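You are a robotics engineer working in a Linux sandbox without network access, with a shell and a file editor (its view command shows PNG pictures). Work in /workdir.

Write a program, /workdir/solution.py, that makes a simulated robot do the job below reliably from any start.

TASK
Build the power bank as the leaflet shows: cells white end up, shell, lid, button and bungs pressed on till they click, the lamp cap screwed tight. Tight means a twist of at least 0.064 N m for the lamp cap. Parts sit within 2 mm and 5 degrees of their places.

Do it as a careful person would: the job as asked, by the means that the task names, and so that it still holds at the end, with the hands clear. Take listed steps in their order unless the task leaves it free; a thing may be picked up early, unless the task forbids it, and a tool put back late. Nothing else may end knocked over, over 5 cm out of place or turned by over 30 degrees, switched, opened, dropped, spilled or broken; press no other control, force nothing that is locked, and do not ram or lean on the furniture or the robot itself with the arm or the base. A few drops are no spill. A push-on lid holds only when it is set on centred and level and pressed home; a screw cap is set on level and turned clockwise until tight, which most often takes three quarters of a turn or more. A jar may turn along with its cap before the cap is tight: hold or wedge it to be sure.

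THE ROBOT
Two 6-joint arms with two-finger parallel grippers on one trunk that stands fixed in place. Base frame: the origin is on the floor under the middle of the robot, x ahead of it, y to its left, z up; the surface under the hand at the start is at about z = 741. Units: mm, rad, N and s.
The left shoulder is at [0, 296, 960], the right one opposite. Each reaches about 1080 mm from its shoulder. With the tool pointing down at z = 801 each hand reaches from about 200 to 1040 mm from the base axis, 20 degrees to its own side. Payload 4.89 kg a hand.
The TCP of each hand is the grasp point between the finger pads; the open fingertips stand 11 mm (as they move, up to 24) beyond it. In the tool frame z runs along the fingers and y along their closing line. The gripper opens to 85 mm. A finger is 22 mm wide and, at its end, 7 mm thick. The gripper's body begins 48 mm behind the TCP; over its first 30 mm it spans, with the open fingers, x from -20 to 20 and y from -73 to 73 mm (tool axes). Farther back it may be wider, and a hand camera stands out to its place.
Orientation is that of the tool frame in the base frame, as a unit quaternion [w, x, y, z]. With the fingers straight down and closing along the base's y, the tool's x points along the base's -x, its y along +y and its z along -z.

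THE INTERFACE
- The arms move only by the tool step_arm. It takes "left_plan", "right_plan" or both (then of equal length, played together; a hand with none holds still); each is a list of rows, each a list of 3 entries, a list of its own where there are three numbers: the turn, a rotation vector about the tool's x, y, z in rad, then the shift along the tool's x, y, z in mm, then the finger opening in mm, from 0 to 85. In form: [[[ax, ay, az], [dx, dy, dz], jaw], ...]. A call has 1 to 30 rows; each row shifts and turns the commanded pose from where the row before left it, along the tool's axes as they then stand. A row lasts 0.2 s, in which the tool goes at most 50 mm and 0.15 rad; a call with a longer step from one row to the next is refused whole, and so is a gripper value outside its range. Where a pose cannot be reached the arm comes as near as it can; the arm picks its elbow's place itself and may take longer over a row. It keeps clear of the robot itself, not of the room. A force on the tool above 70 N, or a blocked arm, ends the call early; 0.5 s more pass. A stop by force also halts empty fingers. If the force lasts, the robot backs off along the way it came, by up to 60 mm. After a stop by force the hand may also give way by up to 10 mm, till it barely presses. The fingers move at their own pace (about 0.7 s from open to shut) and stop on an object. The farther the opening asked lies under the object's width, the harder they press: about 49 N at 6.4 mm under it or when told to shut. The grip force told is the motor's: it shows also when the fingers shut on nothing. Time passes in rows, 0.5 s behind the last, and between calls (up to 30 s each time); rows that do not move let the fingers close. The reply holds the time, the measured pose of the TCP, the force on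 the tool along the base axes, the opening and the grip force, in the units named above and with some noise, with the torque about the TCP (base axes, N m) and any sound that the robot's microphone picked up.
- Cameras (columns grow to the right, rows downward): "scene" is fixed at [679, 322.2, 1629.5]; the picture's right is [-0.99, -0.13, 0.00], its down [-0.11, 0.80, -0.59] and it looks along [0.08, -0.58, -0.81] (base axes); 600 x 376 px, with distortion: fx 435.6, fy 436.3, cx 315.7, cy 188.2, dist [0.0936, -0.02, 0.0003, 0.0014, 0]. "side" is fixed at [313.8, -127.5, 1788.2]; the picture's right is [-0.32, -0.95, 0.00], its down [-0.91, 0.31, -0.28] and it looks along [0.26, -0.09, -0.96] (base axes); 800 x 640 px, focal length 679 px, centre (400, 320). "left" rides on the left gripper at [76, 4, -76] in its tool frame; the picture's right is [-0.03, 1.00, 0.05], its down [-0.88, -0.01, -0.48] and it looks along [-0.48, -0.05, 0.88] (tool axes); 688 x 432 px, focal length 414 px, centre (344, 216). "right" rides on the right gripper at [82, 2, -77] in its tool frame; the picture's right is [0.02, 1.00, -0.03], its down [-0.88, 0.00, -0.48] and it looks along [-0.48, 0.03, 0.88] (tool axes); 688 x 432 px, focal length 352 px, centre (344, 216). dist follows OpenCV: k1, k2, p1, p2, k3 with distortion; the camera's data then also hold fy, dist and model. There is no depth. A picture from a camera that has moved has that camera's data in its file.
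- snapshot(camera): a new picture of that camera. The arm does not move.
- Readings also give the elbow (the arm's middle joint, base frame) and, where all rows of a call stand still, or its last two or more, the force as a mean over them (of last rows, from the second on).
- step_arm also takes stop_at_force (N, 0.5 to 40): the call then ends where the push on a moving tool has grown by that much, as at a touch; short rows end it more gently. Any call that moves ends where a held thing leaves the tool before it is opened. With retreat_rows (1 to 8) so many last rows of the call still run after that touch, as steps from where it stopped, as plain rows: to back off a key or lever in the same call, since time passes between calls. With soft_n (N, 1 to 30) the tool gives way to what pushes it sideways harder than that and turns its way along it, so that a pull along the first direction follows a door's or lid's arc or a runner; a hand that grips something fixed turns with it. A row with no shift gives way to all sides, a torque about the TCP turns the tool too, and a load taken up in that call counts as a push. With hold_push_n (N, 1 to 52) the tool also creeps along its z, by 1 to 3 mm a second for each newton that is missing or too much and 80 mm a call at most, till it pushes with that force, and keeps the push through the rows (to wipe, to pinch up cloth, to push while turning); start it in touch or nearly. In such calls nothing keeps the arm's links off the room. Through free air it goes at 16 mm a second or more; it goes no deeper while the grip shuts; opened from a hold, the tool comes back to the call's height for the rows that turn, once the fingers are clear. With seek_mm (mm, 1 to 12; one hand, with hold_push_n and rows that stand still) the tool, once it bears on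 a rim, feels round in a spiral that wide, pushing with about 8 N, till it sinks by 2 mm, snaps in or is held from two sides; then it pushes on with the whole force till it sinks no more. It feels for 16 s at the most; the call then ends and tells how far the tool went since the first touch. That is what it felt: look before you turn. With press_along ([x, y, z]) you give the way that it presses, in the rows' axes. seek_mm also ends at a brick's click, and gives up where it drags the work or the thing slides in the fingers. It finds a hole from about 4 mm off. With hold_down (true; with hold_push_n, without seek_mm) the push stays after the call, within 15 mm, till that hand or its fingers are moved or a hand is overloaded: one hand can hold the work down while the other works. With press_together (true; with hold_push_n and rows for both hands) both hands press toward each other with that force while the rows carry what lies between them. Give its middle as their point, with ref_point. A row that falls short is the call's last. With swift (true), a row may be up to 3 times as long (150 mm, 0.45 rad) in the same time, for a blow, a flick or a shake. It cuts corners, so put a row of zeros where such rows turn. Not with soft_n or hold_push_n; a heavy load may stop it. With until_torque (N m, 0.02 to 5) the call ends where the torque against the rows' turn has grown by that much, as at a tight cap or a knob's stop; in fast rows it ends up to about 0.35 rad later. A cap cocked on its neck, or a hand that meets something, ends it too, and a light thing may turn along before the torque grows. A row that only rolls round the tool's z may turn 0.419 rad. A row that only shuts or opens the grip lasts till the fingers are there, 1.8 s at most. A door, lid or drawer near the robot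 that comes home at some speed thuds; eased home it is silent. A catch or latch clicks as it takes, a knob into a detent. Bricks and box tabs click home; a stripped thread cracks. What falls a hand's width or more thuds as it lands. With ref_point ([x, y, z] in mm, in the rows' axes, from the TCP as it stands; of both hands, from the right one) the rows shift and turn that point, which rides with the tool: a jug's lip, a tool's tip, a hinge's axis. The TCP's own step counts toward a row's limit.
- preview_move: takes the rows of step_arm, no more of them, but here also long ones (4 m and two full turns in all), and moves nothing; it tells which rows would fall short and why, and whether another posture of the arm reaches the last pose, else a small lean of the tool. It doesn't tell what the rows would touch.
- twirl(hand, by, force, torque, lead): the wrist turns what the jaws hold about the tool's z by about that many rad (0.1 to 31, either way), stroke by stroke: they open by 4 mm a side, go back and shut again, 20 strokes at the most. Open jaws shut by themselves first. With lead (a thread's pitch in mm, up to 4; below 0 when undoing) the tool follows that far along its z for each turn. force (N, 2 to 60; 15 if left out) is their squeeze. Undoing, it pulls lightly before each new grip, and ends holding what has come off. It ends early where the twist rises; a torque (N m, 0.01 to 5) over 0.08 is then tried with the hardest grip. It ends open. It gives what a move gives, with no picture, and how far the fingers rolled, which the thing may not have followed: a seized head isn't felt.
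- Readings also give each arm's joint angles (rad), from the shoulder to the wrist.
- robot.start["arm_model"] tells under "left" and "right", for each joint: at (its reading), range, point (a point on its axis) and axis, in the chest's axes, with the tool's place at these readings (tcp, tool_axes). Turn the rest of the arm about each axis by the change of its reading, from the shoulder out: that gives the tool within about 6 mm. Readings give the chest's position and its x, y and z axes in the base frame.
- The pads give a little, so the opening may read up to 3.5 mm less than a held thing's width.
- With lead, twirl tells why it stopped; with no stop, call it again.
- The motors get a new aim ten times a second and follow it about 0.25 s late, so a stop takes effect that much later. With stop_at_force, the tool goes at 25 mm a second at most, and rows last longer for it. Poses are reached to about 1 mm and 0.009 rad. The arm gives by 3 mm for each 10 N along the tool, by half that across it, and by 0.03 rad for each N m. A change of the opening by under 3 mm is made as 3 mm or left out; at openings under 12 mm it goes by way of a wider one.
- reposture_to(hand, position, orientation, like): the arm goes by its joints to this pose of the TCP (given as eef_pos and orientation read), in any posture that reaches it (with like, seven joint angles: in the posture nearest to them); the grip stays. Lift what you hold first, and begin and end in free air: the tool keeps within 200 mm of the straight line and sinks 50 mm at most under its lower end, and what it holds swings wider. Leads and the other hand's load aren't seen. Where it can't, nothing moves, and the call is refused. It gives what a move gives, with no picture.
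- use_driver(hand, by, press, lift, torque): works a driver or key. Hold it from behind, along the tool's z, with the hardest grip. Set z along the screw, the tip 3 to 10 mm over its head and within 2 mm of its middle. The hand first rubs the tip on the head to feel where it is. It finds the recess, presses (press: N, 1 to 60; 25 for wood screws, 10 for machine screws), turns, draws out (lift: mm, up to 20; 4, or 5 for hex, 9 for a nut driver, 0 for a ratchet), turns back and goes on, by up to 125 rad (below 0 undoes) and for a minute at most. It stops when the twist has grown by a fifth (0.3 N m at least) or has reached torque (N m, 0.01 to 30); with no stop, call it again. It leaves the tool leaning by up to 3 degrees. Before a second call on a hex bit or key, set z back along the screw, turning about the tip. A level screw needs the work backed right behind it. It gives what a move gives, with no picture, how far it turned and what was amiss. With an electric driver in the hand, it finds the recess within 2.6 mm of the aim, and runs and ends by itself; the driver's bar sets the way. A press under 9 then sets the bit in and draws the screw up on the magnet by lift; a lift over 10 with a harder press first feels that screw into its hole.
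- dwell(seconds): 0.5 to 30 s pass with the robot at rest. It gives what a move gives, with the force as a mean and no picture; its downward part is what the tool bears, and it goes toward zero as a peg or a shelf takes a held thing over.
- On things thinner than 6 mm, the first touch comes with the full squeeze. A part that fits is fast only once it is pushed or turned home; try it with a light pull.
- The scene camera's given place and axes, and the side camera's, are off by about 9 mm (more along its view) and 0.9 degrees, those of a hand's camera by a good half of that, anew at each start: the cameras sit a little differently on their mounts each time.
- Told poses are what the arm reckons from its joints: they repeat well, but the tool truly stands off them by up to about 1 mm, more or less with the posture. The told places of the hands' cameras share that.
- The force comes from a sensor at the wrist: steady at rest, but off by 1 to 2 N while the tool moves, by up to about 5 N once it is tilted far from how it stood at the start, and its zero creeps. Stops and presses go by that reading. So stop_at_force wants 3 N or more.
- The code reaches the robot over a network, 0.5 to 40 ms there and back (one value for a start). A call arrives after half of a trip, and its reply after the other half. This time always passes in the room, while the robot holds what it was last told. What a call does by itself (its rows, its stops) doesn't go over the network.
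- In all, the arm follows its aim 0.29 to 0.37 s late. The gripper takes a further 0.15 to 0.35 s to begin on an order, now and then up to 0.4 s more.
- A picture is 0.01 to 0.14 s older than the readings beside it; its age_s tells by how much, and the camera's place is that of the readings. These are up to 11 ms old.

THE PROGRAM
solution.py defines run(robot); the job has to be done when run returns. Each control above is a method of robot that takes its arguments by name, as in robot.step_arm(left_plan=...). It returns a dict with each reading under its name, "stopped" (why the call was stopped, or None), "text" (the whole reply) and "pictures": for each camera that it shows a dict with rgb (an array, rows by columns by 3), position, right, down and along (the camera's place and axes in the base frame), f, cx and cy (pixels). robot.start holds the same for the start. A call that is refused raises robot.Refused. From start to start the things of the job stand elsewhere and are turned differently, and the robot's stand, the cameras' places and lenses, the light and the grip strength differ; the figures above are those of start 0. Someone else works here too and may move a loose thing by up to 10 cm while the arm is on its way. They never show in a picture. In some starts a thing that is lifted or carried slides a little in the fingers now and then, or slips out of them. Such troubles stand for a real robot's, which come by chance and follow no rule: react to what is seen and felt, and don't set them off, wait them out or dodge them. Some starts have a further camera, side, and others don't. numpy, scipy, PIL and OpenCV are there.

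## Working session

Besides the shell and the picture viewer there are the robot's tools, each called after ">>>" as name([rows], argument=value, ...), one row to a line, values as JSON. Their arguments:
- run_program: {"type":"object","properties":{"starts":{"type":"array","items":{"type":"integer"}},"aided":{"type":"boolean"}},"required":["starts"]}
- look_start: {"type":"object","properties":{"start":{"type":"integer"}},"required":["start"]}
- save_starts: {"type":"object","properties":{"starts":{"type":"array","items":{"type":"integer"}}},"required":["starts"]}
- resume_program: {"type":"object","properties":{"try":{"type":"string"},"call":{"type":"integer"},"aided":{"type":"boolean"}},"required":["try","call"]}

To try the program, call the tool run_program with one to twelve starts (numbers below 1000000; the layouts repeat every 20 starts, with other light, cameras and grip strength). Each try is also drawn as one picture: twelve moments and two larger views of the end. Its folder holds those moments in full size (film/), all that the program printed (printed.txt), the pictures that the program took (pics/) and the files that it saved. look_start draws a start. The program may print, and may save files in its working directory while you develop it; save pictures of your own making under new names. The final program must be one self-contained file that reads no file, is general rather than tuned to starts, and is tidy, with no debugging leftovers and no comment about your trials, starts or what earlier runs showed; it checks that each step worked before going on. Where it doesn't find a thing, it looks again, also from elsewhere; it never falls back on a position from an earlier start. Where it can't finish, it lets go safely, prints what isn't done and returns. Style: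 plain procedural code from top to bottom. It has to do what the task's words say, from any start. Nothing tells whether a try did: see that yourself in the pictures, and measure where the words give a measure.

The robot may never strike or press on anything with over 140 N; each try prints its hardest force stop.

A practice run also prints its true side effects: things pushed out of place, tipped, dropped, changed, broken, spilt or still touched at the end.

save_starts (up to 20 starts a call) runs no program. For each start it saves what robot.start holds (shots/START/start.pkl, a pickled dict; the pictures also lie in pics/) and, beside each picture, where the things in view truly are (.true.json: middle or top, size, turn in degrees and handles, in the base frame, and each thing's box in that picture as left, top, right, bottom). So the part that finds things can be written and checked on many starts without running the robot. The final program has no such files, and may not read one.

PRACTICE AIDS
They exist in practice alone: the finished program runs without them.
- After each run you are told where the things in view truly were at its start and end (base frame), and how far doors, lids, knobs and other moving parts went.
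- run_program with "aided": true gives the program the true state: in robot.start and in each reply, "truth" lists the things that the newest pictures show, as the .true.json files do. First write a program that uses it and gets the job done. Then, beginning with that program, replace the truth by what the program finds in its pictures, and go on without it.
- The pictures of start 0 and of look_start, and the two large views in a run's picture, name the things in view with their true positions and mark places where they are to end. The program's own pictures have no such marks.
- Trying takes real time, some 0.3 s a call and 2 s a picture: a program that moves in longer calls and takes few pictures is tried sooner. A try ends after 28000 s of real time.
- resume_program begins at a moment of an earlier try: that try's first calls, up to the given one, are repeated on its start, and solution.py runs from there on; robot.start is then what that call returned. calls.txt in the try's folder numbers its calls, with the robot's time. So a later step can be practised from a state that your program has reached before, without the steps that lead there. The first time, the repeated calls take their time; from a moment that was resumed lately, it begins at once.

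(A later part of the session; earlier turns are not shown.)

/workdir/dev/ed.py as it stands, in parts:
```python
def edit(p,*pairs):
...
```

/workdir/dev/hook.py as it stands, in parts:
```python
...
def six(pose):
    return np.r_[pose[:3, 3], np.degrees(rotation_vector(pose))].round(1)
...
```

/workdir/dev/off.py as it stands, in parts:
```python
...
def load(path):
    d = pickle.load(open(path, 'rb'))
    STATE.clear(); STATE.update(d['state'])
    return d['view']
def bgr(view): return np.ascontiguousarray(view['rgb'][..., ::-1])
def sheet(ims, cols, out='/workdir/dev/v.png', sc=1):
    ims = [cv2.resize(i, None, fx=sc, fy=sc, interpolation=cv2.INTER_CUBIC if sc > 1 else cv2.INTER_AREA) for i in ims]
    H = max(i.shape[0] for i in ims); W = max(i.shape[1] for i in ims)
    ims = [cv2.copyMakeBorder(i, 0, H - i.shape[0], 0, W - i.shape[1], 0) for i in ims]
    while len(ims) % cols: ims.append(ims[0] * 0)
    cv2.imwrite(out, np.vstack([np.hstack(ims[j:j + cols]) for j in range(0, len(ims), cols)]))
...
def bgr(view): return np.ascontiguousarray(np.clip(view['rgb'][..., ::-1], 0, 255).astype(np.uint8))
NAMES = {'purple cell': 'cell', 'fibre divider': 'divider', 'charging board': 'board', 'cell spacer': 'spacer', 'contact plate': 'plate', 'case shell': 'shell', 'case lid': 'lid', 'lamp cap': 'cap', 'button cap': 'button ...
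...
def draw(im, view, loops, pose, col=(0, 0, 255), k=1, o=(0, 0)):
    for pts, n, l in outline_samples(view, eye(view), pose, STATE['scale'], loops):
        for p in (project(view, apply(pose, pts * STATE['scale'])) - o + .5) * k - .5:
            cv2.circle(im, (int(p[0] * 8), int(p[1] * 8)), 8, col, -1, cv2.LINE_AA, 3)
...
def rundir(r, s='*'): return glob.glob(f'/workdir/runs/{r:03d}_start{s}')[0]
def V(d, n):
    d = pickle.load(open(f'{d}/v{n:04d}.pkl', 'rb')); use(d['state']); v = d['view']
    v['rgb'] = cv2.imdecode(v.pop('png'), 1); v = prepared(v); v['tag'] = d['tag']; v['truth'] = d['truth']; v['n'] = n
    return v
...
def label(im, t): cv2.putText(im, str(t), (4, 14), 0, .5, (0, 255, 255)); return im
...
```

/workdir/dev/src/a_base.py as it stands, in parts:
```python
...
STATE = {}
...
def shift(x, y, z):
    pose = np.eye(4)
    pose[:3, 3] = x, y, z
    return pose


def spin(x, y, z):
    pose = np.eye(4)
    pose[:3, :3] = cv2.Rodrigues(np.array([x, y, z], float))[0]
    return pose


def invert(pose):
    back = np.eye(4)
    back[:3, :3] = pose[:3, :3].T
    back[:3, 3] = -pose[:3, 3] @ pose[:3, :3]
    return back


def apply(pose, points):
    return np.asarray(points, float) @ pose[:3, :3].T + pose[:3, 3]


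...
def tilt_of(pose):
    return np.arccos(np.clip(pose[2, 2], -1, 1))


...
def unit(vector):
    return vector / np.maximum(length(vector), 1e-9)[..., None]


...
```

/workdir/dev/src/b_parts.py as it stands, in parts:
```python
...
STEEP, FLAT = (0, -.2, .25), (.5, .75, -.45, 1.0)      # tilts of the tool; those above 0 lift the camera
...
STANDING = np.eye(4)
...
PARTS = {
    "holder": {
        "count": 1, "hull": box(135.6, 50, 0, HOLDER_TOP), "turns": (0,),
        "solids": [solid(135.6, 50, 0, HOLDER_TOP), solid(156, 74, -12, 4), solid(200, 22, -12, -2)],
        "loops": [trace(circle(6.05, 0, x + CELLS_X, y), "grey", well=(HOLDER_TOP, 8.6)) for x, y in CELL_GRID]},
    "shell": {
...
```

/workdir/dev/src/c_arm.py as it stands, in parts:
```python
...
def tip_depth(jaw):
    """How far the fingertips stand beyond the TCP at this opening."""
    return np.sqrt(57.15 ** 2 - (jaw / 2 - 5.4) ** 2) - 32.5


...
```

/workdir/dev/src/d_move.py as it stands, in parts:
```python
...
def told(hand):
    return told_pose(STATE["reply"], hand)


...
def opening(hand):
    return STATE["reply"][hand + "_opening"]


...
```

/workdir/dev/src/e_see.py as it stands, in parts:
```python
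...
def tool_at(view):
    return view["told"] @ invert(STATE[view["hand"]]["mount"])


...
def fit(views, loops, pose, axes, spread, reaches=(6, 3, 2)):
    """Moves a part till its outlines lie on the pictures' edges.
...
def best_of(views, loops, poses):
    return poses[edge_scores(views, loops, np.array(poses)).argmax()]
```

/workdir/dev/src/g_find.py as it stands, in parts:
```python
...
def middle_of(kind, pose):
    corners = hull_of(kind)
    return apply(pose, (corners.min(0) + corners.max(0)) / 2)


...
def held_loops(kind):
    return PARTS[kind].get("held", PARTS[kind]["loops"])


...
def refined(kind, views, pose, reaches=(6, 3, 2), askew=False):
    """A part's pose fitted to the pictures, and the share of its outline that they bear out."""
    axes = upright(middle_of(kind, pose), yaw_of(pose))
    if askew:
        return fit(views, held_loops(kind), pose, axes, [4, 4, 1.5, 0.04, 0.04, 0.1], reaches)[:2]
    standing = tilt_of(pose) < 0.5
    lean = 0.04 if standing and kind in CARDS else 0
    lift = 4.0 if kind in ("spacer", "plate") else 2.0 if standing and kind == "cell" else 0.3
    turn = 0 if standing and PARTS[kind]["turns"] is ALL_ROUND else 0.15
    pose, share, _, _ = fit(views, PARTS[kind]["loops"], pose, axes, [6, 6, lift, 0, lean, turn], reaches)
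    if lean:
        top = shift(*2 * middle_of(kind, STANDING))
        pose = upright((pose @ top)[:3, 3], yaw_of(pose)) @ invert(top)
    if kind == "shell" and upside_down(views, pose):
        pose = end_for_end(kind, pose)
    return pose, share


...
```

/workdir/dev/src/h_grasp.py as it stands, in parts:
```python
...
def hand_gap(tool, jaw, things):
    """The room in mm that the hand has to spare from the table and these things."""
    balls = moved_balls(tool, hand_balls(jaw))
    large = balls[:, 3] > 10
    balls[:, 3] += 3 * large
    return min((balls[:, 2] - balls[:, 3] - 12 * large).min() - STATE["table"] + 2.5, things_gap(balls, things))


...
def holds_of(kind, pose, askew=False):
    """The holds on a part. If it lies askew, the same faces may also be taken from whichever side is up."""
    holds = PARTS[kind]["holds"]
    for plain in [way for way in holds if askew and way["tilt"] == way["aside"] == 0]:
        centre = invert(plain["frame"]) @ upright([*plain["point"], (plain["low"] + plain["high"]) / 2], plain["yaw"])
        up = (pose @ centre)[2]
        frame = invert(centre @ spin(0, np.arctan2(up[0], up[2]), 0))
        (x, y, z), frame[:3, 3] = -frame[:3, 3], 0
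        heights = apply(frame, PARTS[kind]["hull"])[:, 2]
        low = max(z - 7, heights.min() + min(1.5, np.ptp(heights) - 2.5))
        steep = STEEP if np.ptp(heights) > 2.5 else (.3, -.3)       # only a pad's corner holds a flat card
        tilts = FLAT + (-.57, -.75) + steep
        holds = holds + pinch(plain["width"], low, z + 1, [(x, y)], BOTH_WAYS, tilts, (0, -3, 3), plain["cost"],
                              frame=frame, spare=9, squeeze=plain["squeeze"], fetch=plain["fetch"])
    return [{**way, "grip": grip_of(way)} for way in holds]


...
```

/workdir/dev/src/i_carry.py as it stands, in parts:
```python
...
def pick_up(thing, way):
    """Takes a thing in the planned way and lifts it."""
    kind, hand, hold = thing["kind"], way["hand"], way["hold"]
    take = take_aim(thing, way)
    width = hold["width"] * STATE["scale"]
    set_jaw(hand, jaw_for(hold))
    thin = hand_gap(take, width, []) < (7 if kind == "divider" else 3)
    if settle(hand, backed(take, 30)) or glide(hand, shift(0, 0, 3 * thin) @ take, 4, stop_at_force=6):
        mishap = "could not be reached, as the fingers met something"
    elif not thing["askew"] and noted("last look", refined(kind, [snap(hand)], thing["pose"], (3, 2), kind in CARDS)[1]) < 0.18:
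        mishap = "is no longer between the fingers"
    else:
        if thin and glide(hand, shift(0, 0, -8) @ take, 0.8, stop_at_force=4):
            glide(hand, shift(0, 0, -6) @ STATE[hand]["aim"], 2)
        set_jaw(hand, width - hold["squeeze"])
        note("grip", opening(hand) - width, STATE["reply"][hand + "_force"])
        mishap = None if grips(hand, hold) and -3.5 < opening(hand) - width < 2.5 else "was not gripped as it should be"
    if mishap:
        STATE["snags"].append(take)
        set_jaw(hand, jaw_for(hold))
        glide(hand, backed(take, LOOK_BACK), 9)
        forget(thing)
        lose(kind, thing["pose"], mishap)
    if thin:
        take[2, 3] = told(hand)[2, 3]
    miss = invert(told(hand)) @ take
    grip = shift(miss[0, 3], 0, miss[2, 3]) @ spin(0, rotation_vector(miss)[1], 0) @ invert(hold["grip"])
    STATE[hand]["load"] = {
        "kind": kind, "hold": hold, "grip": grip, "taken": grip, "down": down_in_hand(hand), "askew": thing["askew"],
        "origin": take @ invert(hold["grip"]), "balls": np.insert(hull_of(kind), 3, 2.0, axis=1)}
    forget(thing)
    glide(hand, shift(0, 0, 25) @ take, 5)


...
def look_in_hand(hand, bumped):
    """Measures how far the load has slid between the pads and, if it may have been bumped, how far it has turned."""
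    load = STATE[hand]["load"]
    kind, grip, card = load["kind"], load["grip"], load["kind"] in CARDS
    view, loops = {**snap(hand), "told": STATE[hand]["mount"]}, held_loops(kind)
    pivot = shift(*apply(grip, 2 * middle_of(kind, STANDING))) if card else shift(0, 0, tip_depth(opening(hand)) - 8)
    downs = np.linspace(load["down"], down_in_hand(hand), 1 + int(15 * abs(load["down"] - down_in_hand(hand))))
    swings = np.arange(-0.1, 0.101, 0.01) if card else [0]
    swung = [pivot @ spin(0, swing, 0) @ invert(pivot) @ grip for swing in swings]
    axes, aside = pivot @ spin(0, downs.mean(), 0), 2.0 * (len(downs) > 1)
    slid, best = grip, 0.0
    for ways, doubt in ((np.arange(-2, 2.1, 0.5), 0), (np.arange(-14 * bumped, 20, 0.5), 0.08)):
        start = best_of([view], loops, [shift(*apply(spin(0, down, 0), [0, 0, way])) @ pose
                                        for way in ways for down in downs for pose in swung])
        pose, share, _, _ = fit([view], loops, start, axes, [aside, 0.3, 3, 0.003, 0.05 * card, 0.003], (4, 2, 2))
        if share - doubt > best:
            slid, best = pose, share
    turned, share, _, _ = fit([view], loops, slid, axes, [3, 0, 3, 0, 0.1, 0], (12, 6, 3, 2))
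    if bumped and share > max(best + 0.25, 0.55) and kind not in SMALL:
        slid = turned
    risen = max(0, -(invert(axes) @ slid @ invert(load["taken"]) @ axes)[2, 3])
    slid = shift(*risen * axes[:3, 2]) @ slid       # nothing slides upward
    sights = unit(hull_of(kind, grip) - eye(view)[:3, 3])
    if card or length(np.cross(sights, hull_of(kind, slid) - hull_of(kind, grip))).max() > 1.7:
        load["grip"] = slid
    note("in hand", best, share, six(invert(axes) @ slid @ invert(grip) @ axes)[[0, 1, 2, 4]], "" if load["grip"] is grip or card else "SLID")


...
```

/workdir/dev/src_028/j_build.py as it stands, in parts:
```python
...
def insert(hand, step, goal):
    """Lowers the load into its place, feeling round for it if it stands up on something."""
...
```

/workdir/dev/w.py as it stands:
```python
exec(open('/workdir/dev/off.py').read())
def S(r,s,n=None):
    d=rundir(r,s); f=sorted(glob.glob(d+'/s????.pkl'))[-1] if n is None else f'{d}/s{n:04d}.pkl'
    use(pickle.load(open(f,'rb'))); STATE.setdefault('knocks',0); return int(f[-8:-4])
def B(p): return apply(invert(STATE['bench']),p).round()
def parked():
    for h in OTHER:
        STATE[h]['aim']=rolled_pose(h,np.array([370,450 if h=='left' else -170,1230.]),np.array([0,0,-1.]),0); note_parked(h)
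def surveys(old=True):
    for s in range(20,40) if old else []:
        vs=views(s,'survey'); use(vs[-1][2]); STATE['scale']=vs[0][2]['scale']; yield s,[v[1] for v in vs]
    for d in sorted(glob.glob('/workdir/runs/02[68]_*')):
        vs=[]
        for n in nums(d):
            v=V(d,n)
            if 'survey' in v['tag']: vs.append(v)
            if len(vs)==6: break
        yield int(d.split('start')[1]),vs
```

```bash
cd /workdir/dev; sed -n 975,992p ../runs/069_start247/log.txt | cut -c1-230; grep -A22 "^1385 examined" ../runs/069_start247/notes.txt | grep -v "SEEN\|sighting" | cut -c1-150; cat h1.py; ls ../runs/069_start247/v03*.pkl | tr '\n' ' ' | sed 's#../runs/069_start247/##g'
```

```text
1414 step_ r  2469.1 [433.2, -216.5, 897.0] F [-0.7, -1.1, -0.8] M [0.08, -0.05, 0.0] o 85.1 0.1 
1416 step_ r  2475.8 [403.5, -292.8, 1075.8] F [0.3, -0.5, -0.4] M [0.09, 0.04, -0.02] o 85.1 0.0 
1418 step_ r  2481.3 [382.0, -259.7, 895.8] F [0.6, 0.5, -0.2] M [-0.09, 0.1, -0.03] o 85.1 0.1 
1420 step_ r  2485.3 [401.6, -257.3, 826.2] F [0.2, 0.2, 0.0] M [-0.05, 0.07, 0.0] o 85.1 0.1 
1422 step_ r  2486.9 [402.2, -256.4, 826.1] F [0.4, 0.3, 0.1] M [-0.08, 0.1, -0.01] o 48.1 0.1 
1423 step_ r {'stop_at_force': 8} 2489.0 [412.7, -256.0, 797.0] F [0.5, 0.2, 0.3] M [-0.07, 0.11, 0.0] o 48.1 0.1 
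1424 step_ r  2489.9 [412.7, -256.1, 797.1] F [0.5, 0.4, 0.2] M [-0.1, 0.11, 0.01] o 48.1 0.2 
1425 step_ r  2490.8 [413.7, -256.0, 798.2] F [0.6, 0.2, -0.1] M [-0.07, 0.12, -0.01] o 48.1 0.1 
1426 step_ r  2491.7 [413.5, -256.1, 798.0] F [0.6, 0.2, 0.2] M [-0.07, 0.13, -0.01] o 48.1 0.2 
1427 step_ r {'stop_at_force': 6} 2493.8 [420.8, -254.8, 771.3] F [0.6, 0.7, -0.1] M [-0.1, 0.14, -0.01] o 48.1 0.1 
1428 step_ r {'stop_at_force': 4} 2495.8 [420.8, -254.7, 766.9] F [1.0, 0.4, 0.1] M [-0.06, 0.17, 0.01] o 48.1 0.0 stopped in row 7 (right hand): the force on the tool changed by as much as was asked; the commanded pose now lies o
1429 step_ r  2497.1 [420.2, -253.9, 765.9] F [-3.1, 2.2, 14.1] M [0.07, 0.65, 0.04] o 48.8 3.2 
1430 step_ r  2498.2 [420.8, -253.9, 767.2] F [0.8, -1.5, 2.9] M [-0.08, 0.12, 0.02] o 39.2 15.5 stops so far: 1, the hardest at 70 N | stopped in row 1 (right hand): the force on the tool passed its limit at 70 N (the readings ar
1431 step_ r  2500.2 [419.5, -254.9, 791.2] F [0.9, 0.3, -0.2] M [-0.09, 0.16, -0.04] o 39.2 15.9 stops so far: 1, the hardest at 70 N
1432 step_ r  2506.9 [347.6, -252.7, 807.0] F [-0.1, -0.4, -0.2] M [0.07, -0.01, 0.0] o 39.2 15.5 stops so far: 1, the hardest at 70 N
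1433 step_ r  2508.2 [347.6, -252.7, 807.0] F [-0.1, -0.4, -0.4] M [0.05, 0.0, 0.0] o 39.2 16.0 stops so far: 1, the hardest at 70 N
1435 step_ r {'stop_at_force': 8} 2510.1 [348.1, -251.7, 784.6] F [-0.3, -0.9, -0.4] M [0.11, -0.02, 0.0] o 39.2 16.1 stops so far: 1, the hardest at 70 N
1436 step_ r  2511.0 [348.7, -252.1, 786.5] F [-0.4, -0.6, -0.6] M [0.07, -0.02, 0.0] o 39.2 16.3 stops so far: 1, the hardest at 70 N
1385 examined divider 0.95 0.86 [-129.6 -258.6    0.9] 90.45
1385 examined divider 0.43 0.88 [-129.7 -258.7    0.9] 90.33
1389 divider right -0.57 0 cost 9.33 share 1.0 [-0.4 -0.  -0.2  0.2  1.5 -0.8] z 0.38
1397 grip 0.07 [-2.6, -0.3, 24.1]
1399 TROUBLE Trouble('the divider slipped out of the fingers') stopped in row 10 (right hand): the held thing left the tool; the commanded pose is now
1415 examined divider 0.98 0.96 [-112.1 -183.     4.4] 84.95
1415 examined divider 0.47 0.97 [-112.1 -183.     4.5] 85.04
1417 free 48 [0.29 0.3  0.36 0.36]
1421 divider right -0.2 3 cost 11.76 share 1.0 [-0.3 -0.  -0.2  0.   0.7 -2.1] z 4.1
1430 grip 0.37 [0.8, -1.5, 2.9]
1434 in hand 1.0 1.0 [-0.4 -2.4  0.   0.7] 
1438 down 0 0 -0.77 None
1457 examined divider 0.95 0.84 [-118.  -226.6    1.5] 91.26
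1457 examined divider 0.42 0.84 [-118.  -226.6    1.5] 91.3
1461 divider right 1.0 3 cost 12.4 share 1.0 [ 0.8  0.4 -0.   0.2 -1.6  0.8] z 0.01
1470 grip 0.07 [2.3, 1.1, 23.0]
1473 in hand 0.96 0.96 [-1.3 -0.1  2.3  1.1] 
1478 down 0 0 -0.82 None
# h1.py run,start,n ... : replay in-hand looks
exec(open('/workdir/dev/w.py').read())
ims=[]
for a in sys.argv[1:]:
    r,s,n=a.split(','); d=rundir(int(r),s); v=V(d,int(n)); h=v['hand']; L=STATE[h]['load']; k=L['kind']
    t=[t for t in v['truth'] or [] if NAMES.get(t['name'])==k]
    def snap(hand): return v
    g0=L['grip']; look_in_hand(h,True); im=bgr(v)
    for g,c in ((g0,(0,255,0)),(L['grip'],(0,0,255))):
        draw(im,v,held_loops(k),tool_at(v)@g,c); p=invert(STATE[h]['reckoning'])@tool_at(v)@g
        if t: tt=min(t,key=lambda t:length(middle_of(k,p)-t['centre'])); print(a,k,middle_of(k,p)-tt['centre'],np.degrees(tilt_of(p)).round(1),tt['tilt'])
    ims.append(label(im,a))
sheet(ims,2,sc=0.9)
v0305.pkl v0307.pkl v0309.pkl v0312.pkl v0314.pkl v0316.pkl v0318.pkl v0320.pkl v0322.pkl v0333.pkl v0339.pkl v0372.pkl 
```

```bash
cd /workdir/dev; cat src/e_see.py; cat off.py
```

```text
# ---------------------------------------------------------------- pictures

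CHANNELS = {"grey": (.33, .34, .33), "purple": (.5, -1, .5), "warm": (.7, .3, -1), "lemon": (-.6, 1.3, -.7),
            "red": (1, -.7, -.3), "teal": (-1.1, .8, .3), "green": (-.9, 1.5, -.6)}
PAINTS = {"purple": (245, 295, .3), "red": (-25, 24, .4), "orange": (0, 40, .4), "yellow": (39, 66, .5),
          "green": (85, 170, .17), "teal": (150, 204, .38)}       # least and greatest hue, least saturation


def camera_pose(picture):
    pose = shift(*picture["position"])
    pose[:3, :3] = Rotation.from_matrix(np.array([picture["right"], picture["down"], picture["along"]]).T).as_matrix()
    return pose


def snap(hand):
    picture = listen(STATE["robot"].snapshot(camera=hand))["pictures"][hand]
    return prepared({"hand": hand, "rgb": picture["rgb"], "told": camera_pose(picture), "f": picture["f"],
                     "centre": np.array([picture["cx"] - .5, picture["cy"] - .5]), "jaw": opening(hand)})


def prepared(view):
    """Masks the hand's own fingers and takes out the colour cast, which their grey shows."""
    arm, tool = STATE[view["hand"]], tool_at(view)
    tip, half = tip_depth(view["jaw"]), view["jaw"] / 2
    pads, free = None, np.zeros(view["rgb"].shape[:2], np.uint8)
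    free[2:-2, 2:-2] = 1
    for side in (-1, 1):
        pads = paint(view, apply(tool, box(16, 3, tip - 34, tip - 12, 0, side * (half + 3.5))), pads)
        pad = box(23.5, 9, tip - 40, tip, 0, side * (half + 3.9))
        link = np.vstack([box(20, 12, tip - 9, tip - 6, 0, side * (half + 8)),
                          box(26, 24, tip - 50, tip - 38, 0, side * (half + 11))])
        knuckle = np.vstack([box(34, 22, tip - 52, tip - 42, 0, side * (half + 11)),
                             box(40, 60, -66, -50, 0, side * 45)])
        for body in (pad, link, knuckle):
            paint(view, apply(tool, body), free, 0)
    white = arm.setdefault("white", view["rgb"][pads > 0].mean(0))
    return {**view, "rgb": view["rgb"] * np.float32(white.mean() / white), "free": free}


def eye(view):
    return view["told"] @ STATE[view["hand"]]["error"]


def tool_at(view):
    return view["told"] @ invert(STATE[view["hand"]]["mount"])


def project(view, points, camera=None):
    local = apply(invert(eye(view) if camera is None else camera), points)
    return local[..., :2] / np.maximum(local[..., 2:], 1) * view["f"] + view["centre"]


def on_level(view, pixels, z):
    flat = (np.asarray(pixels, float) - view["centre"]) / view["f"]
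    camera = eye(view)
    way = np.concatenate([flat, np.ones(flat.shape[:-1] + (1,))], -1) @ camera[:3, :3].T
    return camera[:3, 3] + way * (z - camera[2, 3]) / np.minimum(way[..., 2:], -0.05)


def sample(image, pixels, how=cv2.INTER_LINEAR):
    grid = np.asarray(pixels, np.float32)
    flat = grid.reshape(-1, 1, 2) if grid.ndim < 3 else grid
    values = [cv2.remap(image, rows, None, how) for rows in np.array_split(flat, 1 + len(flat) // 30000)]
    return np.concatenate(values).reshape(grid.shape[:-1] + image.shape[2:])


def shows(view, points):
    """Which of the points lie in the picture and clear of the fingers."""
    return sample(view["free"], project(view, points), cv2.INTER_NEAREST) > 0


def channel(view, name):
    if name not in view:
        view[name] = cv2.GaussianBlur(view["rgb"] @ np.float32(CHANNELS[name]), (0, 0), 0.7)
    return view[name]


def silhouette(view, points):
    return cv2.convexHull(np.clip(project(view, points), -5000, 5000).astype(np.float32))


def paint(view, points, mask=None, value=1):
    """Fills the outline of a convex body in a mask."""
    mask = np.zeros(view["rgb"].shape[:2], np.uint8) if mask is None else mask
    return cv2.fillConvexPoly(mask, np.round(silhouette(view, points) * 8).astype(np.int32), value, shift=3)


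def painted(view, colour):
    """The mask of the pixels that have this colour."""
    if "paints" not in view:
        hue, saturation, value = cv2.split(cv2.cvtColor(cv2.GaussianBlur(view["rgb"], (0, 0), 0.7), cv2.COLOR_RGB2HSV))
        masks = {name: ((hue - low) % 360 < high - low) & (saturation > least) & (saturation * value > 9)
                 for name, (low, high, least) in PAINTS.items()}
        masks["green"] &= value < 0.8 * np.median(value)
        masks["black"] = (value < 0.55 * np.median(value)) & (saturation * value < 14)
        view["paints"] = {name: mask & (view["free"] > 0) for name, mask in masks.items()}
    return view["paints"][colour]


def spots(view, z, radius, sign):
    """The places on a level where bright (sign 1) or dark (sign -1) round spots show, the clearest first."""
    corner = on_level(view, view["centre"], z) - [450, 450, 0]
    square = rectangle(100, 100, 0, 450, 450)
    warp = cv2.getPerspectiveTransform(np.float32(project(view, corner + square)), np.float32(square[:, :2]))
    image = cv2.warpPerspective(np.log(channel(view, "grey") + 25), warp, (900, 900), borderMode=cv2.BORDER_REPLICATE)
    disc = np.float32(np.clip(radius + 0.5 - np.hypot(*np.mgrid[-24:25, -24:25]), 0, 1))
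    kernel = disc - cv2.GaussianBlur(disc, (0, 0), 2.2)
    strength = cv2.filter2D(image, -1, sign * kernel / kernel[kernel > 0].sum())
    strength *= cv2.warpPerspective(view["free"], warp, (900, 900))
    rows, columns = np.nonzero((strength >= cv2.dilate(strength, np.ones((15, 15)))) & (strength > 0.06))
    return corner + np.stack([columns, rows, 0 * rows], 1)[np.argsort(-strength[rows, columns])[:120]]


def grids(points, sizes):
    """The places (pose, scale, count) where points form the two rows of four of the cells, best first."""
    flat = points[:, 0] + 1j * points[:, 1]
    model = np.array([complex(x, y) for x, y in CELL_GRID])
    apart = np.abs(flat[:, None] - flat)
    found = []
    for i, j in zip(*np.nonzero((apart > 75 * sizes[0]) & (apart < 75 * sizes[1]))):
        miss = np.abs((flat[i] + (model - model[0]) * (flat[j] - flat[i]) / 75)[:, None] - flat)
        hit = miss.min(1) < 3.5
        if hit.sum() >= 6:
            turn, middle = np.polyfit(model[hit], flat[miss.argmin(1)[hit]], 1)
            found.append((upright([middle.real, middle.imag, points[0, 2]], np.angle(turn)), abs(turn),
                          hit.sum() - miss.min(1)[hit].mean() / 4))
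    return sorted(found, key=lambda item: -item[2])


def outline_samples(view, camera, pose, size, loops):
    """Points on a part's outlines with their outward directions in the picture, loop by loop."""
    source = apply(invert(pose), camera[:3, 3]) / size
    for loop in loops:
        corners = loop["points"]
        if loop["facing"] and loop["facing"] * (source[2] - corners[0, 2]) < 0.15 * length(source):
            continue
        pixels = project(view, apply(pose, corners * size), camera).astype(np.float32)
        order = cv2.convexHull(pixels, returnPoints=False).ravel()
        points, normals = [], []
        for i, j in zip(order, np.roll(order, -1)):
            span = length(corners[j] - corners[i])
            trim = min(loop.get("round", 0) / span, 0.4)
            count = int(np.clip(max(span / 2.5, length(pixels[j] - pixels[i]) / 5), 1, 24))
            t = trim + (1 - 2 * trim) * (np.arange(count)[:, None] + .5) / count
            points += list(corners[i] * (1 - t) + corners[j] * t)
            normals += [unit((pixels[j] - pixels[i])[::-1] * [1, -1])] * count
        points, normals = np.array(points), np.array(normals)
        seen = sample(view["free"], project(view, apply(pose, points * size), camera), cv2.INTER_NEAREST) > 0
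        if "well" in loop:
            depth, radius = loop["well"]
            mouth = points + (source - points) * depth / (source[2] - points[:, 2:])
            seen &= length((mouth - corners.mean(0))[:, :2]) < radius
        if seen.any():
            yield points[seen], normals[seen], loop


def signed(fall, sign):
    return sign * fall if sign else np.abs(fall)


def edge_points(image, pixels, normals, sign, reach):
    """The steepest fall (sign 1), rise (sign -1) or either (sign 0) of the image along each outward normal."""
    steps = np.arange(-reach - 1, reach + 1.01, 0.25)
    profile = sample(image, pixels[:, None] + steps[:, None] * normals[:, None], cv2.INTER_CUBIC)
    slope = signed(profile[:, :-4] - profile[:, 4:], sign)
    best = np.clip(slope.argmax(1), 1, slope.shape[1] - 2)
    before, peak, after = (slope[np.arange(len(best)), best + k] for k in (-1, 0, 1))
    offset = steps[best + 2] + 0.125 * np.clip((before - after) / np.minimum(before - 2 * peak + after, -1e-6), -2, 2)
    return pixels + offset[:, None] * normals, (np.abs(offset) < reach) & (peak > 3.5)


def fit(views, loops, pose, axes, spread, reaches=(6, 3, 2)):
    """Moves a part till its outlines lie on the pictures' edges.

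    spread gives the uncertainty of the shift and the turn in the frame axes, then,
    if wanted, of the scale and of the camera's shift and turn; 0 holds a value fixed.
    Returns the pose, the share of the outline that was met, the scale and the camera's error.
    """
    spread = np.r_[spread, np.zeros(13 - len(spread))]

    def unpack(free):
        x = np.zeros(13)
        x[spread > 0] = free * spread[spread > 0]
        return (axes @ shift(*x[:3]) @ spin(*x[3:6]) @ invert(axes) @ pose, STATE["scale"] * (1 + x[6]),
                shift(*x[7:10]) @ spin(*x[10:]))

    def misses(free):
        place, size, off = unpack(free)
        return np.concatenate([((project(view, apply(place, points * size), camera @ off) - edges) * normals).sum(1)
                               for view, camera, points, edges, normals in matches])

    free = np.zeros((spread > 0).sum())
    for reach in reaches:
        place, size, off = unpack(free)
        matches, total = [], 0
        for view in views:
            camera, found = eye(view) @ off, []
            for points, normals, loop in outline_samples(view, camera, place, size, loops):
                pixels = project(view, apply(place, points * size), camera)
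                edges, good = edge_points(channel(view, loop["channel"]), pixels, normals, loop["sign"], reach)
                found.append((points[good], edges[good], normals[good]))
                total += len(points)
            if found:
                matches.append((view, eye(view), *map(np.concatenate, zip(*found))))
        if sum(len(match[2]) for match in matches) < max(8, total / 5):
            return pose, 0.0, STATE["scale"], np.eye(4)
        soft = max(0.5, reach / 4)
        free = least_squares(lambda x: np.r_[soft * np.arcsinh(misses(x) / soft), 0.6 * x], free,
                             loss="soft_l1", f_scale=2 * soft, max_nfev=12, xtol=1e-3).x
    place, size, off = unpack(free)
    return place, (np.abs(misses(free)) < 1).sum() / total, size, off


def edge_scores(views, loops, poses):
    """How well the outlines meet the pictures' edges, for an array of poses that look much alike."""
    scores = np.zeros(len(poses))
    for view in views:
        for points, normals, loop in outline_samples(view, eye(view), poses[len(poses) // 2], STATE["scale"], loops):
            pixels = project(view, np.einsum("pij,nj->pni", poses[:, :3, :3], points * STATE["scale"])
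                             + poses[:, None, :3, 3])
            image = channel(view, loop["channel"])
            fall = signed(sample(image, pixels - 2 * normals) - sample(image, pixels + 2 * normals), loop["sign"])
            scores += (np.clip(fall, -10, 25) * sample(view["free"], pixels, cv2.INTER_NEAREST)).sum(1)
    return scores


def best_of(views, loops, poses):
    return poses[edge_scores(views, loops, np.array(poses)).argmax()]


import glob, pickle, sys, os, time
exec(''.join(open(f).read() for f in sorted(glob.glob('/workdir/dev/src/*.py'))))
np.set_printoptions(precision=2, suppress=True, linewidth=160)
def load(path):
    d = pickle.load(open(path, 'rb'))
    STATE.clear(); STATE.update(d['state'])
    return d['view']
def bgr(view): return np.ascontiguousarray(view['rgb'][..., ::-1])
def sheet(ims, cols, out='/workdir/dev/v.png', sc=1):
    ims = [cv2.resize(i, None, fx=sc, fy=sc, interpolation=cv2.INTER_CUBIC if sc > 1 else cv2.INTER_AREA) for i in ims]
    H = max(i.shape[0] for i in ims); W = max(i.shape[1] for i in ims)
    ims = [cv2.copyMakeBorder(i, 0, H - i.shape[0], 0, W - i.shape[1], 0) for i in ims]
    while len(ims) % cols: ims.append(ims[0] * 0)
    cv2.imwrite(out, np.vstack([np.hstack(ims[j:j + cols]) for j in range(0, len(ims), cols)]))
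TRUTH = pickle.load(open('/workdir/dev/truth.pkl', 'rb'))
def folder(s): return glob.glob(f'/workdir/runs/0[01][901]_start{s}')[-1]
def views(s, tag=None):
    out = []
    for f in sorted(glob.glob(folder(s) + '/v*.pkl')):
        d = pickle.load(open(f, 'rb'))
        t = d['state'].get('tag') or 'calib'
        if tag is None or t == tag:
            out.append((t, d['view'], d['state']))
    return out
def use(state): STATE.clear(); STATE.update(state)
def views(s, tag=None):
    out = []; white = {}
    for f in sorted(glob.glob(folder(s) + '/v*.pkl')):
        d = pickle.load(open(f, 'rb'))
        t = d['state'].get('tag') or 'calib'
        h = d['view']['hand']
        if h not in white or tag is None or t == tag or (not isinstance(tag, str) and t in tag):
            use(d['state'])
            if h in white: STATE[h]['white'] = white[h]
            v = prepared(d['view']); white[h] = STATE[h]['white']
            if tag is None or t == tag or (not isinstance(tag, str) and t in tag):
                out.append((t, v, d['state']))
    return out
def bgr(view): return np.ascontiguousarray(np.clip(view['rgb'][..., ::-1], 0, 255).astype(np.uint8))
NAMES = {'purple cell': 'cell', 'fibre divider': 'divider', 'charging board': 'board', 'cell spacer': 'spacer', 'contact plate': 'plate', 'case shell': 'shell', 'case lid': 'lid', 'lamp cap': 'cap', 'button cap': 'button'}
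def tpose(t):
    c = t['centre']; return upright([c[0], c[1], t['foot_top_z'][0]], np.radians(t['yaw']))
def draw(im, view, loops, pose, col=(0, 0, 255), k=1, o=(0, 0)):
    for pts, n, l in outline_samples(view, eye(view), pose, STATE['scale'], loops):
        for p in (project(view, apply(pose, pts * STATE['scale'])) - o + .5) * k - .5:
            cv2.circle(im, (int(p[0] * 8), int(p[1] * 8)), 8, col, -1, cv2.LINE_AA, 3)
def crop(view, loops, pose, r, n=340):
    c = apply(pose, np.vstack([l['points'] for l in loops]).mean(0) * STATE['scale']); x, y = project(view, c); k = n / 2 / r
    M = np.array([[k, 0, -(x - r - .5) * k - .5], [0, k, -(y - r - .5) * k - .5]])
    im = cv2.warpAffine(bgr(view), M, (n, n), flags=cv2.INTER_CUBIC); draw(im, view, loops, pose, k=k, o=(x - r, y - r)); return im
def rundir(r, s='*'): return glob.glob(f'/workdir/runs/{r:03d}_start{s}')[0]
def V(d, n):
    d = pickle.load(open(f'{d}/v{n:04d}.pkl', 'rb')); use(d['state']); v = d['view']
    v['rgb'] = cv2.imdecode(v.pop('png'), 1); v = prepared(v); v['tag'] = d['tag']; v['truth'] = d['truth']; v['n'] = n
    return v
def nums(d): return [int(f[-8:-4]) for f in sorted(glob.glob(d + '/v????.pkl'))]
def six(pose): return np.r_[pose[:3, 3], np.degrees(rotation_vector(pose))].round(1)
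def note(*a): print(" ", *[round(float(x), 2) if isinstance(x, (float, np.floating)) else x for x in a])
def label(im, t): cv2.putText(im, str(t), (4, 14), 0, .5, (0, 255, 255)); return im
def noted(n,v): return v
def mark(*a): pass
def patch_state():
    if "bench" in STATE: STATE.setdefault("next leaflet", (STATE["bench"] @ EASEL, (-1100, 0, -150), (-490, 330, 0)))
    for k, v in dict(knocks=0, snags=[], astray={}, surveys=1).items(): STATE.setdefault(k, v)
    STATE["right"].setdefault("reckoning", np.eye(4))
    if STATE["left"].get("calibrated"): STATE["left"].setdefault("reckoning", np.eye(4))
    for h in OTHER: STATE[h].setdefault("shy", 0); STATE[h].setdefault("trail", [])
    for t in STATE.get("things",[]): t.setdefault("askew", False); t.setdefault("fetched", False)
    for h in OTHER:
        if STATE[h].get("load"): STATE[h]["load"].setdefault("taken", STATE[h]["load"]["grip"])
    _f = [t for t in STATE.get("things", []) if t.get("fitted") and t["kind"] != "holder"]
    if not any("step" in t for t in _f):
        for t, st in zip(sorted(_f, key=lambda t: [s["kind"] for s in STEPS].index(t["kind"])), STEPS): t["step"] = st
def use(state): STATE.clear(); STATE.update(state); patch_state()
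def P(d, n, jaw=85.0, hand='right'):
    import json
    j = json.load(open(f'{d}/pics/{n:03d}_{hand}.json')); rgb = cv2.imread(f'{d}/pics/{n:03d}_{hand}.png')[..., ::-1]
    return prepared({"hand": hand, "rgb": rgb, "told": camera_pose(j), "f": j["f"], "centre": np.array([j["cx"] - .5, j["cy"] - .5]), "jaw": jaw, "n": n})
```

```bash
cd /workdir/dev; cat > g21.py <<'E'
exec(open('/workdir/dev/w.py').read())
ims=[]
for r,s,n in ((69,247,333),(69,247,372),(69,247,426),(69,247,1473)):
    d=rundir(r,s); v=V(d,n); h=v['hand']; L=STATE[h]['load']; k=L['kind']
    view={**v,'told':STATE[h]['mount']}; loops=held_loops(k); g=L['taken']
    top=shift(*2*middle_of(k,STANDING))
    poses=[g@top@shift(x,0,z)@spin(0,a,0)@invert(top) for x in np.arange(-5,5.1,.5) for z in np.arange(-6,6.1,1) for a in np.arange(-.15,.151,.01)]
    p=best_of([view],loops,poses); p,sh,_,_=fit([view],loops,p,p@top,[2,.3,3,.003,.05,.003],(4,2,2))
    t=[t for t in v['truth'] if NAMES.get(t['name'])==k][0]
    w=invert(STATE[h]['reckoning'])@tool_at(v)@p
    print(n,sh,six(invert(top)@invert(g)@p@top),middle_of(k,w)-t['centre'],np.degrees(tilt_of(w)),t['tilt'])
    snap=lambda hand:v
    look_in_hand(h,False); w2=invert(STATE[h]['reckoning'])@tool_at(v)@L['grip']; print('   now',middle_of(k,w2)-t['centre'],np.degrees(tilt_of(w2)))
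    im=bgr(v); draw(im,v,loops,tool_at(v)@p,(0,255,0)); draw(im,v,loops,tool_at(v)@L['grip'],(255,0,0)); ims.append(label(im,n))
sheet(ims,2,sc=.9)
E
python3 g21.py
```

```text
333 0.9866666666666667 [ 0.1 -0.1 -2.  -0.3  3.5 -3.4] [ 0.6   1.05 -1.84] 3.69862233823366 4
  in hand 0.59 0.59 [-1.6  0.3  2.9 -4.3] 
   now [ 0.89  1.43 -3.07] 4.4388554894719086
372 0.9866666666666667 [ 0.3 -0.1 -2.  -0.2  4.  -3.2] [ 0.39  0.62 -2.46] 0.41417619213535317 0
  in hand 0.86 0.86 [ 0.2 -0.1 -0.7  0. ] 
   now [ 0.48  0.73 -2.75] 0.21369179563158636
426 1.0 [ 0.2 -0.  -1.3 -0.2  5.5 -3.2] [-1.11  1.83 -0.66] 91.22859968974812 91
  in hand 1.0 1.0 [ 1.1 -0.2 -0.3 -1.3] 
   now [-1.    1.67 -0.65] 91.21525232737163
1473 0.9629629629629629 [ 2.8 -0.1 -0.7 -1.2  1.1  0.1] [ 0.38  2.02 -1.31] 1.9667190746870151 178
  in hand 0.96 0.96 [-1.3 -0.1  2.3  1.1] 
   now [ 0.38  1.9  -1.27] 1.851118350646964
```

View /workdir/dev/v.png

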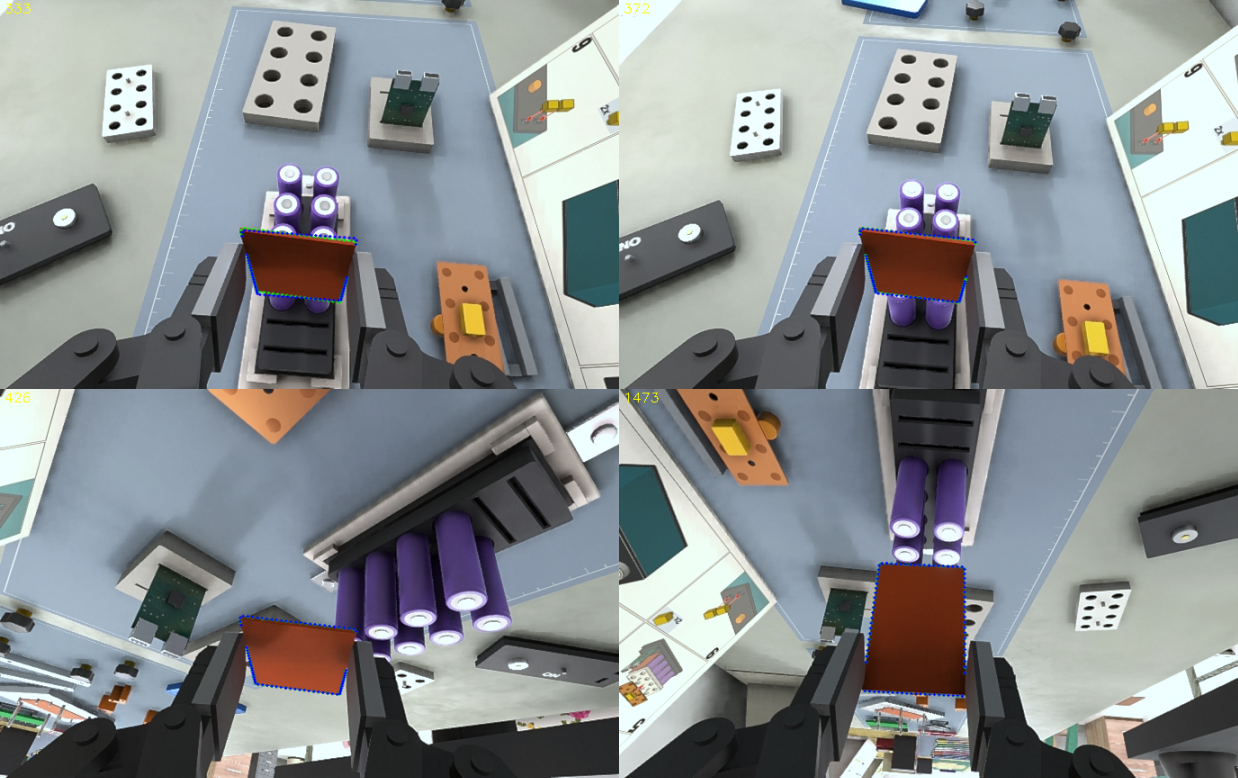

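```bash
cd /workdir/dev; cat > /tmp/e1.py <<'E'
import sys; sys.path.insert(0,'/workdir/dev')
from ed import edit
edit('i_carry.py', '''    thin = hand_gap(take, width, []) < (7 if kind == "divider" else 3)
''','''    above = hand_gap(take, width, []) - 3
    thin = above < (4 if kind == "divider" else 0)      # then the fingertips have to press on the table
''','''        take[2, 3] = told(hand)[2, 3]
''','''        take[2, 3] = told(hand)[2, 3] + max(above, 0)
''','''    sights = unit(''','''    if card and load["askew"]:                      # it may also have been taken with a twist
        slid = fit([view], loops, slid, slid @ top, [2, 0.3, 3, 0.003, 0.05, 0.05])[0]
    sights = unit(''','''    pivot = shift(*apply(grip, 2 * middle_of(kind, STANDING))) if card else shift(0, 0, tip_depth(opening(hand)) - 8)
''','''    top = shift(*2 * middle_of(kind, STANDING))
    pivot = shift(*(grip @ top)[:3, 3]) if card else shift(0, 0, tip_depth(opening(hand)) - 8)
''')
edit('h_grasp.py','''        heights = apply(frame, PARTS[kind]["hull"])[:, 2]
        low = max(z - 7, heights.min() + min(1.5, np.ptp(heights) - 2.5))
        steep = STEEP if np.ptp(heights) > 2.5 else (.3, -.3)       # only a pad's corner holds a flat card
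''','''        margin, steep = (-0.7, (.3, -.3)) if kind == "divider" else (1.5, STEEP)    # only a pad's corner holds it
        low = max(z - 7, apply(frame, PARTS[kind]["hull"])[:, 2].min() + margin)
''')
E
python3 /tmp/e1.py; python3 final.py; python3 g21.py; python3 mkresume.py 67 303 247; echo "_STEPS = 1; GOES = 5" >> resume.py; ./build.sh hook.py resume.py
```

```text
unused top: {'run'}
2079 lines
333 0.9866666666666667 [ 0.1 -0.1 -2.  -0.3  3.5 -3.4] [ 0.6   1.05 -1.84] 3.69862233823366 4
  in hand 0.59 0.59 [-1.2  0.   1.2 -3.5] 
   now [ 0.53  0.97 -1.58] 3.655832881011564
372 0.9866666666666667 [ 0.3 -0.1 -2.  -0.2  4.  -3.2] [ 0.39  0.62 -2.46] 0.41417619213535317 0
  in hand 0.86 0.86 [ 0.4 -0.3 -1.5  0.3] 
   now [ 0.31  0.46 -2.1 ] 0.4964126109462153
426 1.0 [ 0.2 -0.  -1.3 -0.2  5.5 -3.2] [-1.11  1.83 -0.66] 91.22859968974812 91
  in hand 1.0 1.0 [ 1.2 -0.2 -0.5 -1.2] 
   now [-0.92  1.59 -0.53] 91.16026664075345
1473 0.9629629629629629 [ 2.8 -0.1 -0.7 -1.2  1.1  0.1] [ 0.38  2.02 -1.31] 1.9667190746870151 178
  in hand 0.96 0.96 [-1.3 -0.1  2.3  1.1] 
   now [ 0.39  1.9  -1.28] 1.971238986050923
```

>>> resume_program(try="067_start247", call=303, aided=true)

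```text
start 247: the program ran to its end; ended at 681 s after 74 calls; force stops 0; side effects: none; picture: runs/070_start247/film.png
truly, at the start (base frame, mm): purple cell middle [646.0, -33.0, 769.0], turned -105.0 degrees; purple cell middle [632.0, -104.0, 773.0], turned 138.0 degrees; purple cell middle [587.0, -132.0, 773.0], turned -158.0 degrees; purple cell middle [624.0, -141.0, 773.0], turned 52.0 degrees; purple cell middle [579.0, -168.0, 773.0], turned -146.0 degrees; purple cell middle [617.0, -177.0, 773.0], turned 5.0 degrees; purple cell middle [571.0, -205.0, 773.0], turned 114.0 degrees; purple cell middle [519.0, -297.0, 769.0], turned 156.0 degrees; fibre divider middle [708.0, -198.0, 772.0], turned -100.0 degrees; charging board middle [701.0, -238.0, 777.0], turned -100.0 degrees; cell spacer middle [436.0, -190.0, 747.0], turned -80.0 degrees; contact plate middle [714.0, -420.0, 754.0], turned -99.0 degrees; case shell middle [610.0, -655.0, 776.0], turned -97.0 degrees; case lid middle [381.0, -343.0, 747.0], turned -153.0 degrees; lamp cap middle [613.0, -526.0, 746.0], turned -144.0 degrees; button cap middle [696.0, -421.0, 744.0], turned -121.0 degrees
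truly, at the end (base frame, mm): purple cell middle [617.0, -334.0, 781.0], turned -127.0 degrees; purple cell middle [614.0, -356.0, 781.0], turned 71.0 degrees; purple cell middle [590.0, -353.0, 781.0], turned 89.0 degrees; purple cell middle [587.0, -375.0, 781.0], turned -61.0 degrees; purple cell middle [584.0, -399.0, 781.0], turned 101.0 degrees; purple cell middle [611.0, -378.0, 781.0], turned -63.0 degrees; purple cell middle [608.0, -402.0, 781.0], turned 47.0 degrees; purple cell middle [593.0, -330.0, 781.0], turned 148.0 degrees; fibre divider middle [594.0, -416.0, 779.0], turned 82.0 degrees; charging board middle [701.0, -238.0, 777.0], turned -100.0 degrees; cell spacer middle [436.0, -190.0, 747.0], turned -80.0 degrees; contact plate middle [714.0, -420.0, 754.0], turned -99.0 degrees; case shell middle [610.0, -655.0, 776.0], turned -97.0 degrees; case lid middle [381.0, -343.0, 747.0], turned -153.0 degrees; lamp cap middle [613.0, -526.0, 746.0], turned -144.0 degrees; button cap middle [696.0, -421.0, 744.0], turned -121.0 degrees
the right arm met something on its way
left: 9
```

```bash
cd /workdir/dev; grep -v "sighting" ../runs/070_start247/notes.txt | cut -c1-330; grep -B3 -A3 "stopped" ../runs/070_start247/log.txt | grep -v stop_at_force | cut -c1-330 | head -30
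```

```text
309 SEEN divider 0.0 [ 0.   0.   0.   0.  -0.9  0. ]
318 examined divider 0.94 0.85 [-7.  81.6  2.3] 86.55
318 examined divider 0.45 0.85 [-7.  81.7  2.2] 86.37
322 divider right -0.57 3 cost 10.12 share 0.98 [-1.4  0.1 -0.2  0.2  2.2 -4.5] z 5.38
329 grip 0.07 [1.6, 0.9, 16.7]
333 in hand 0.57 0.61 [ 1.3 -0.   4.  -3.4] 
336 down 0 0 8.56 None
339 in hand 1.0 1.0 [ 0.1 -0.1 -0.1  0.1] 
348 down 0 0 8.59 None
358 down 0 1 8.02 None
361 down 0 -1 -2.26 None
364 TROUBLE Trouble('the right arm met something on its way') stopped in row 6 (right hand): the arm was blocked (forearm on something outside); the commanded pose is now the measured one None
376 SEEN divider 0.52 [ 0.2 -0.5  0.3 -0.  -1.3 -0.6]
325 step_ r  588.5 [684.7, -391.2, 791.9] F [1.6, 1.4, -0.7] M [-0.13, 0.21, 0.21] o 48.1 0.1 
328 step_ r  594.8 [676.0, -377.8, 763.1] F [-2.1, 2.5, 15.3] M [0.01, 0.25, 0.21] o 48.5 2.7 
329 step_ r  596.7 [676.8, -378.7, 764.6] F [1.6, 0.9, 16.7] M [-0.1, 0.32, 0.2] o 38.9 15.3 
330 step_ r  599.0 [675.8, -378.3, 793.1] F [1.7, 0.9, -0.7] M [-0.09, 0.24, 0.17] o 38.9 15.7 
--
332 step_ r  608.3 [591.4, -436.2, 892.8] F [3.3, 2.9, -0.3] M [-0.22, 0.3, 0.42] o 38.9 15.6 
335 step_ r  614.1 [593.0, -439.6, 815.8] F [3.5, 3.6, -0.3] M [-0.23, 0.29, 0.49] o 38.9 15.7 
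337 step_ r  617.4 [592.7, -439.6, 818.7] F [3.2, 3.6, -0.8] M [-0.18, 0.27, 0.42] o 38.9 15.3 
338 step_ r  619.7 [593.1, -439.9, 893.5] F [3.0, 3.7, -0.5] M [-0.24, 0.26, 0.4] o 38.9 15.9 
--
345 step_ r  629.5 [593.2, -439.9, 815.4] F [3.3, 3.0, -0.2] M [-0.21, 0.28, 0.47] o 38.9 15.9 
346 step_ r  630.7 [593.0, -439.7, 815.2] F [3.5, 3.2, -0.3] M [-0.2, 0.29, 0.51] o 38.9 15.6 
347 step_ r  631.6 [592.6, -440.5, 816.2] F [3.6, 3.2, -0.5] M [-0.21, 0.3, 0.5] o 38.9 16.0 
349 step_ r  634.9 [592.4, -440.2, 818.6] F [2.9, 3.5, -0.3] M [-0.26, 0.26, 0.39] o 38.9 16.0 
351 step_ r  636.7 [594.0, -440.7, 815.7] F [3.0, 3.3, -0.1] M [-0.26, 0.26, 0.43] o 38.9 15.5 
--
355 step_ r  640.3 [593.0, -439.9, 815.7] F [3.3, 3.3, -0.2] M [-0.25, 0.27, 0.44] o 38.9 15.5 
356 step_ r  641.8 [594.8, -439.6, 815.6] F [3.6, 3.6, -0.2] M [-0.28, 0.3, 0.49] o 38.9 15.6 
357 step_ r  642.7 [593.3, -440.0, 815.9] F [3.5, 3.4, -0.3] M [-0.23, 0.27, 0.48] o 38.9 16.0 
359 step_ r  646.1 [593.4, -440.0, 818.7] F [3.4, 3.5, -0.2] M [-0.25, 0.28, 0.45] o 38.9 15.6 
362 step_ r  652.2 [592.3, -439.6, 799.3] F [3.6, 3.3, 0.2] M [-0.28, 0.29, 0.53] o 48.1 0.2 
363 step_ r  654.1 [590.6, -478.8, 821.5] F [2.8, 3.6, -0.7] M [-0.19, 0.25, 0.39] o 48.1 0.0 
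364 step_ r  656.6 [590.1, -480.8, 889.2] F [2.8, 2.6, -0.5] M [-0.15, 0.22, 0.4] o 84.7 0.1 the right forearm leant on something, up to 34 N | stops so far: 1 | stopped in row 6 (right hand): the arm was blocked (forearm on something outside); the commanded pose is now the measured one
365 step_ r  660.7 [462.6, -10.2, 1076.9] F [0.4, 0.1, -0.7] M [-0.01, 0.06, 0.03] o 84.7 0.1 stops so far: 1
367 step_ r  664.0 [779.5, -53.5, 1076.4] F [0.7, 0.7, -0.4] M [-0.1, 0.11, 0.05] o 84.7 0.0 stops so far: 1
369 step_ r  667.2 [744.4, -329.2, 1076.5] F [0.5, 0.3, -0.8] M [-0.02, 0.09, 0.05] o 84.7 0.1 stops so far: 1
```

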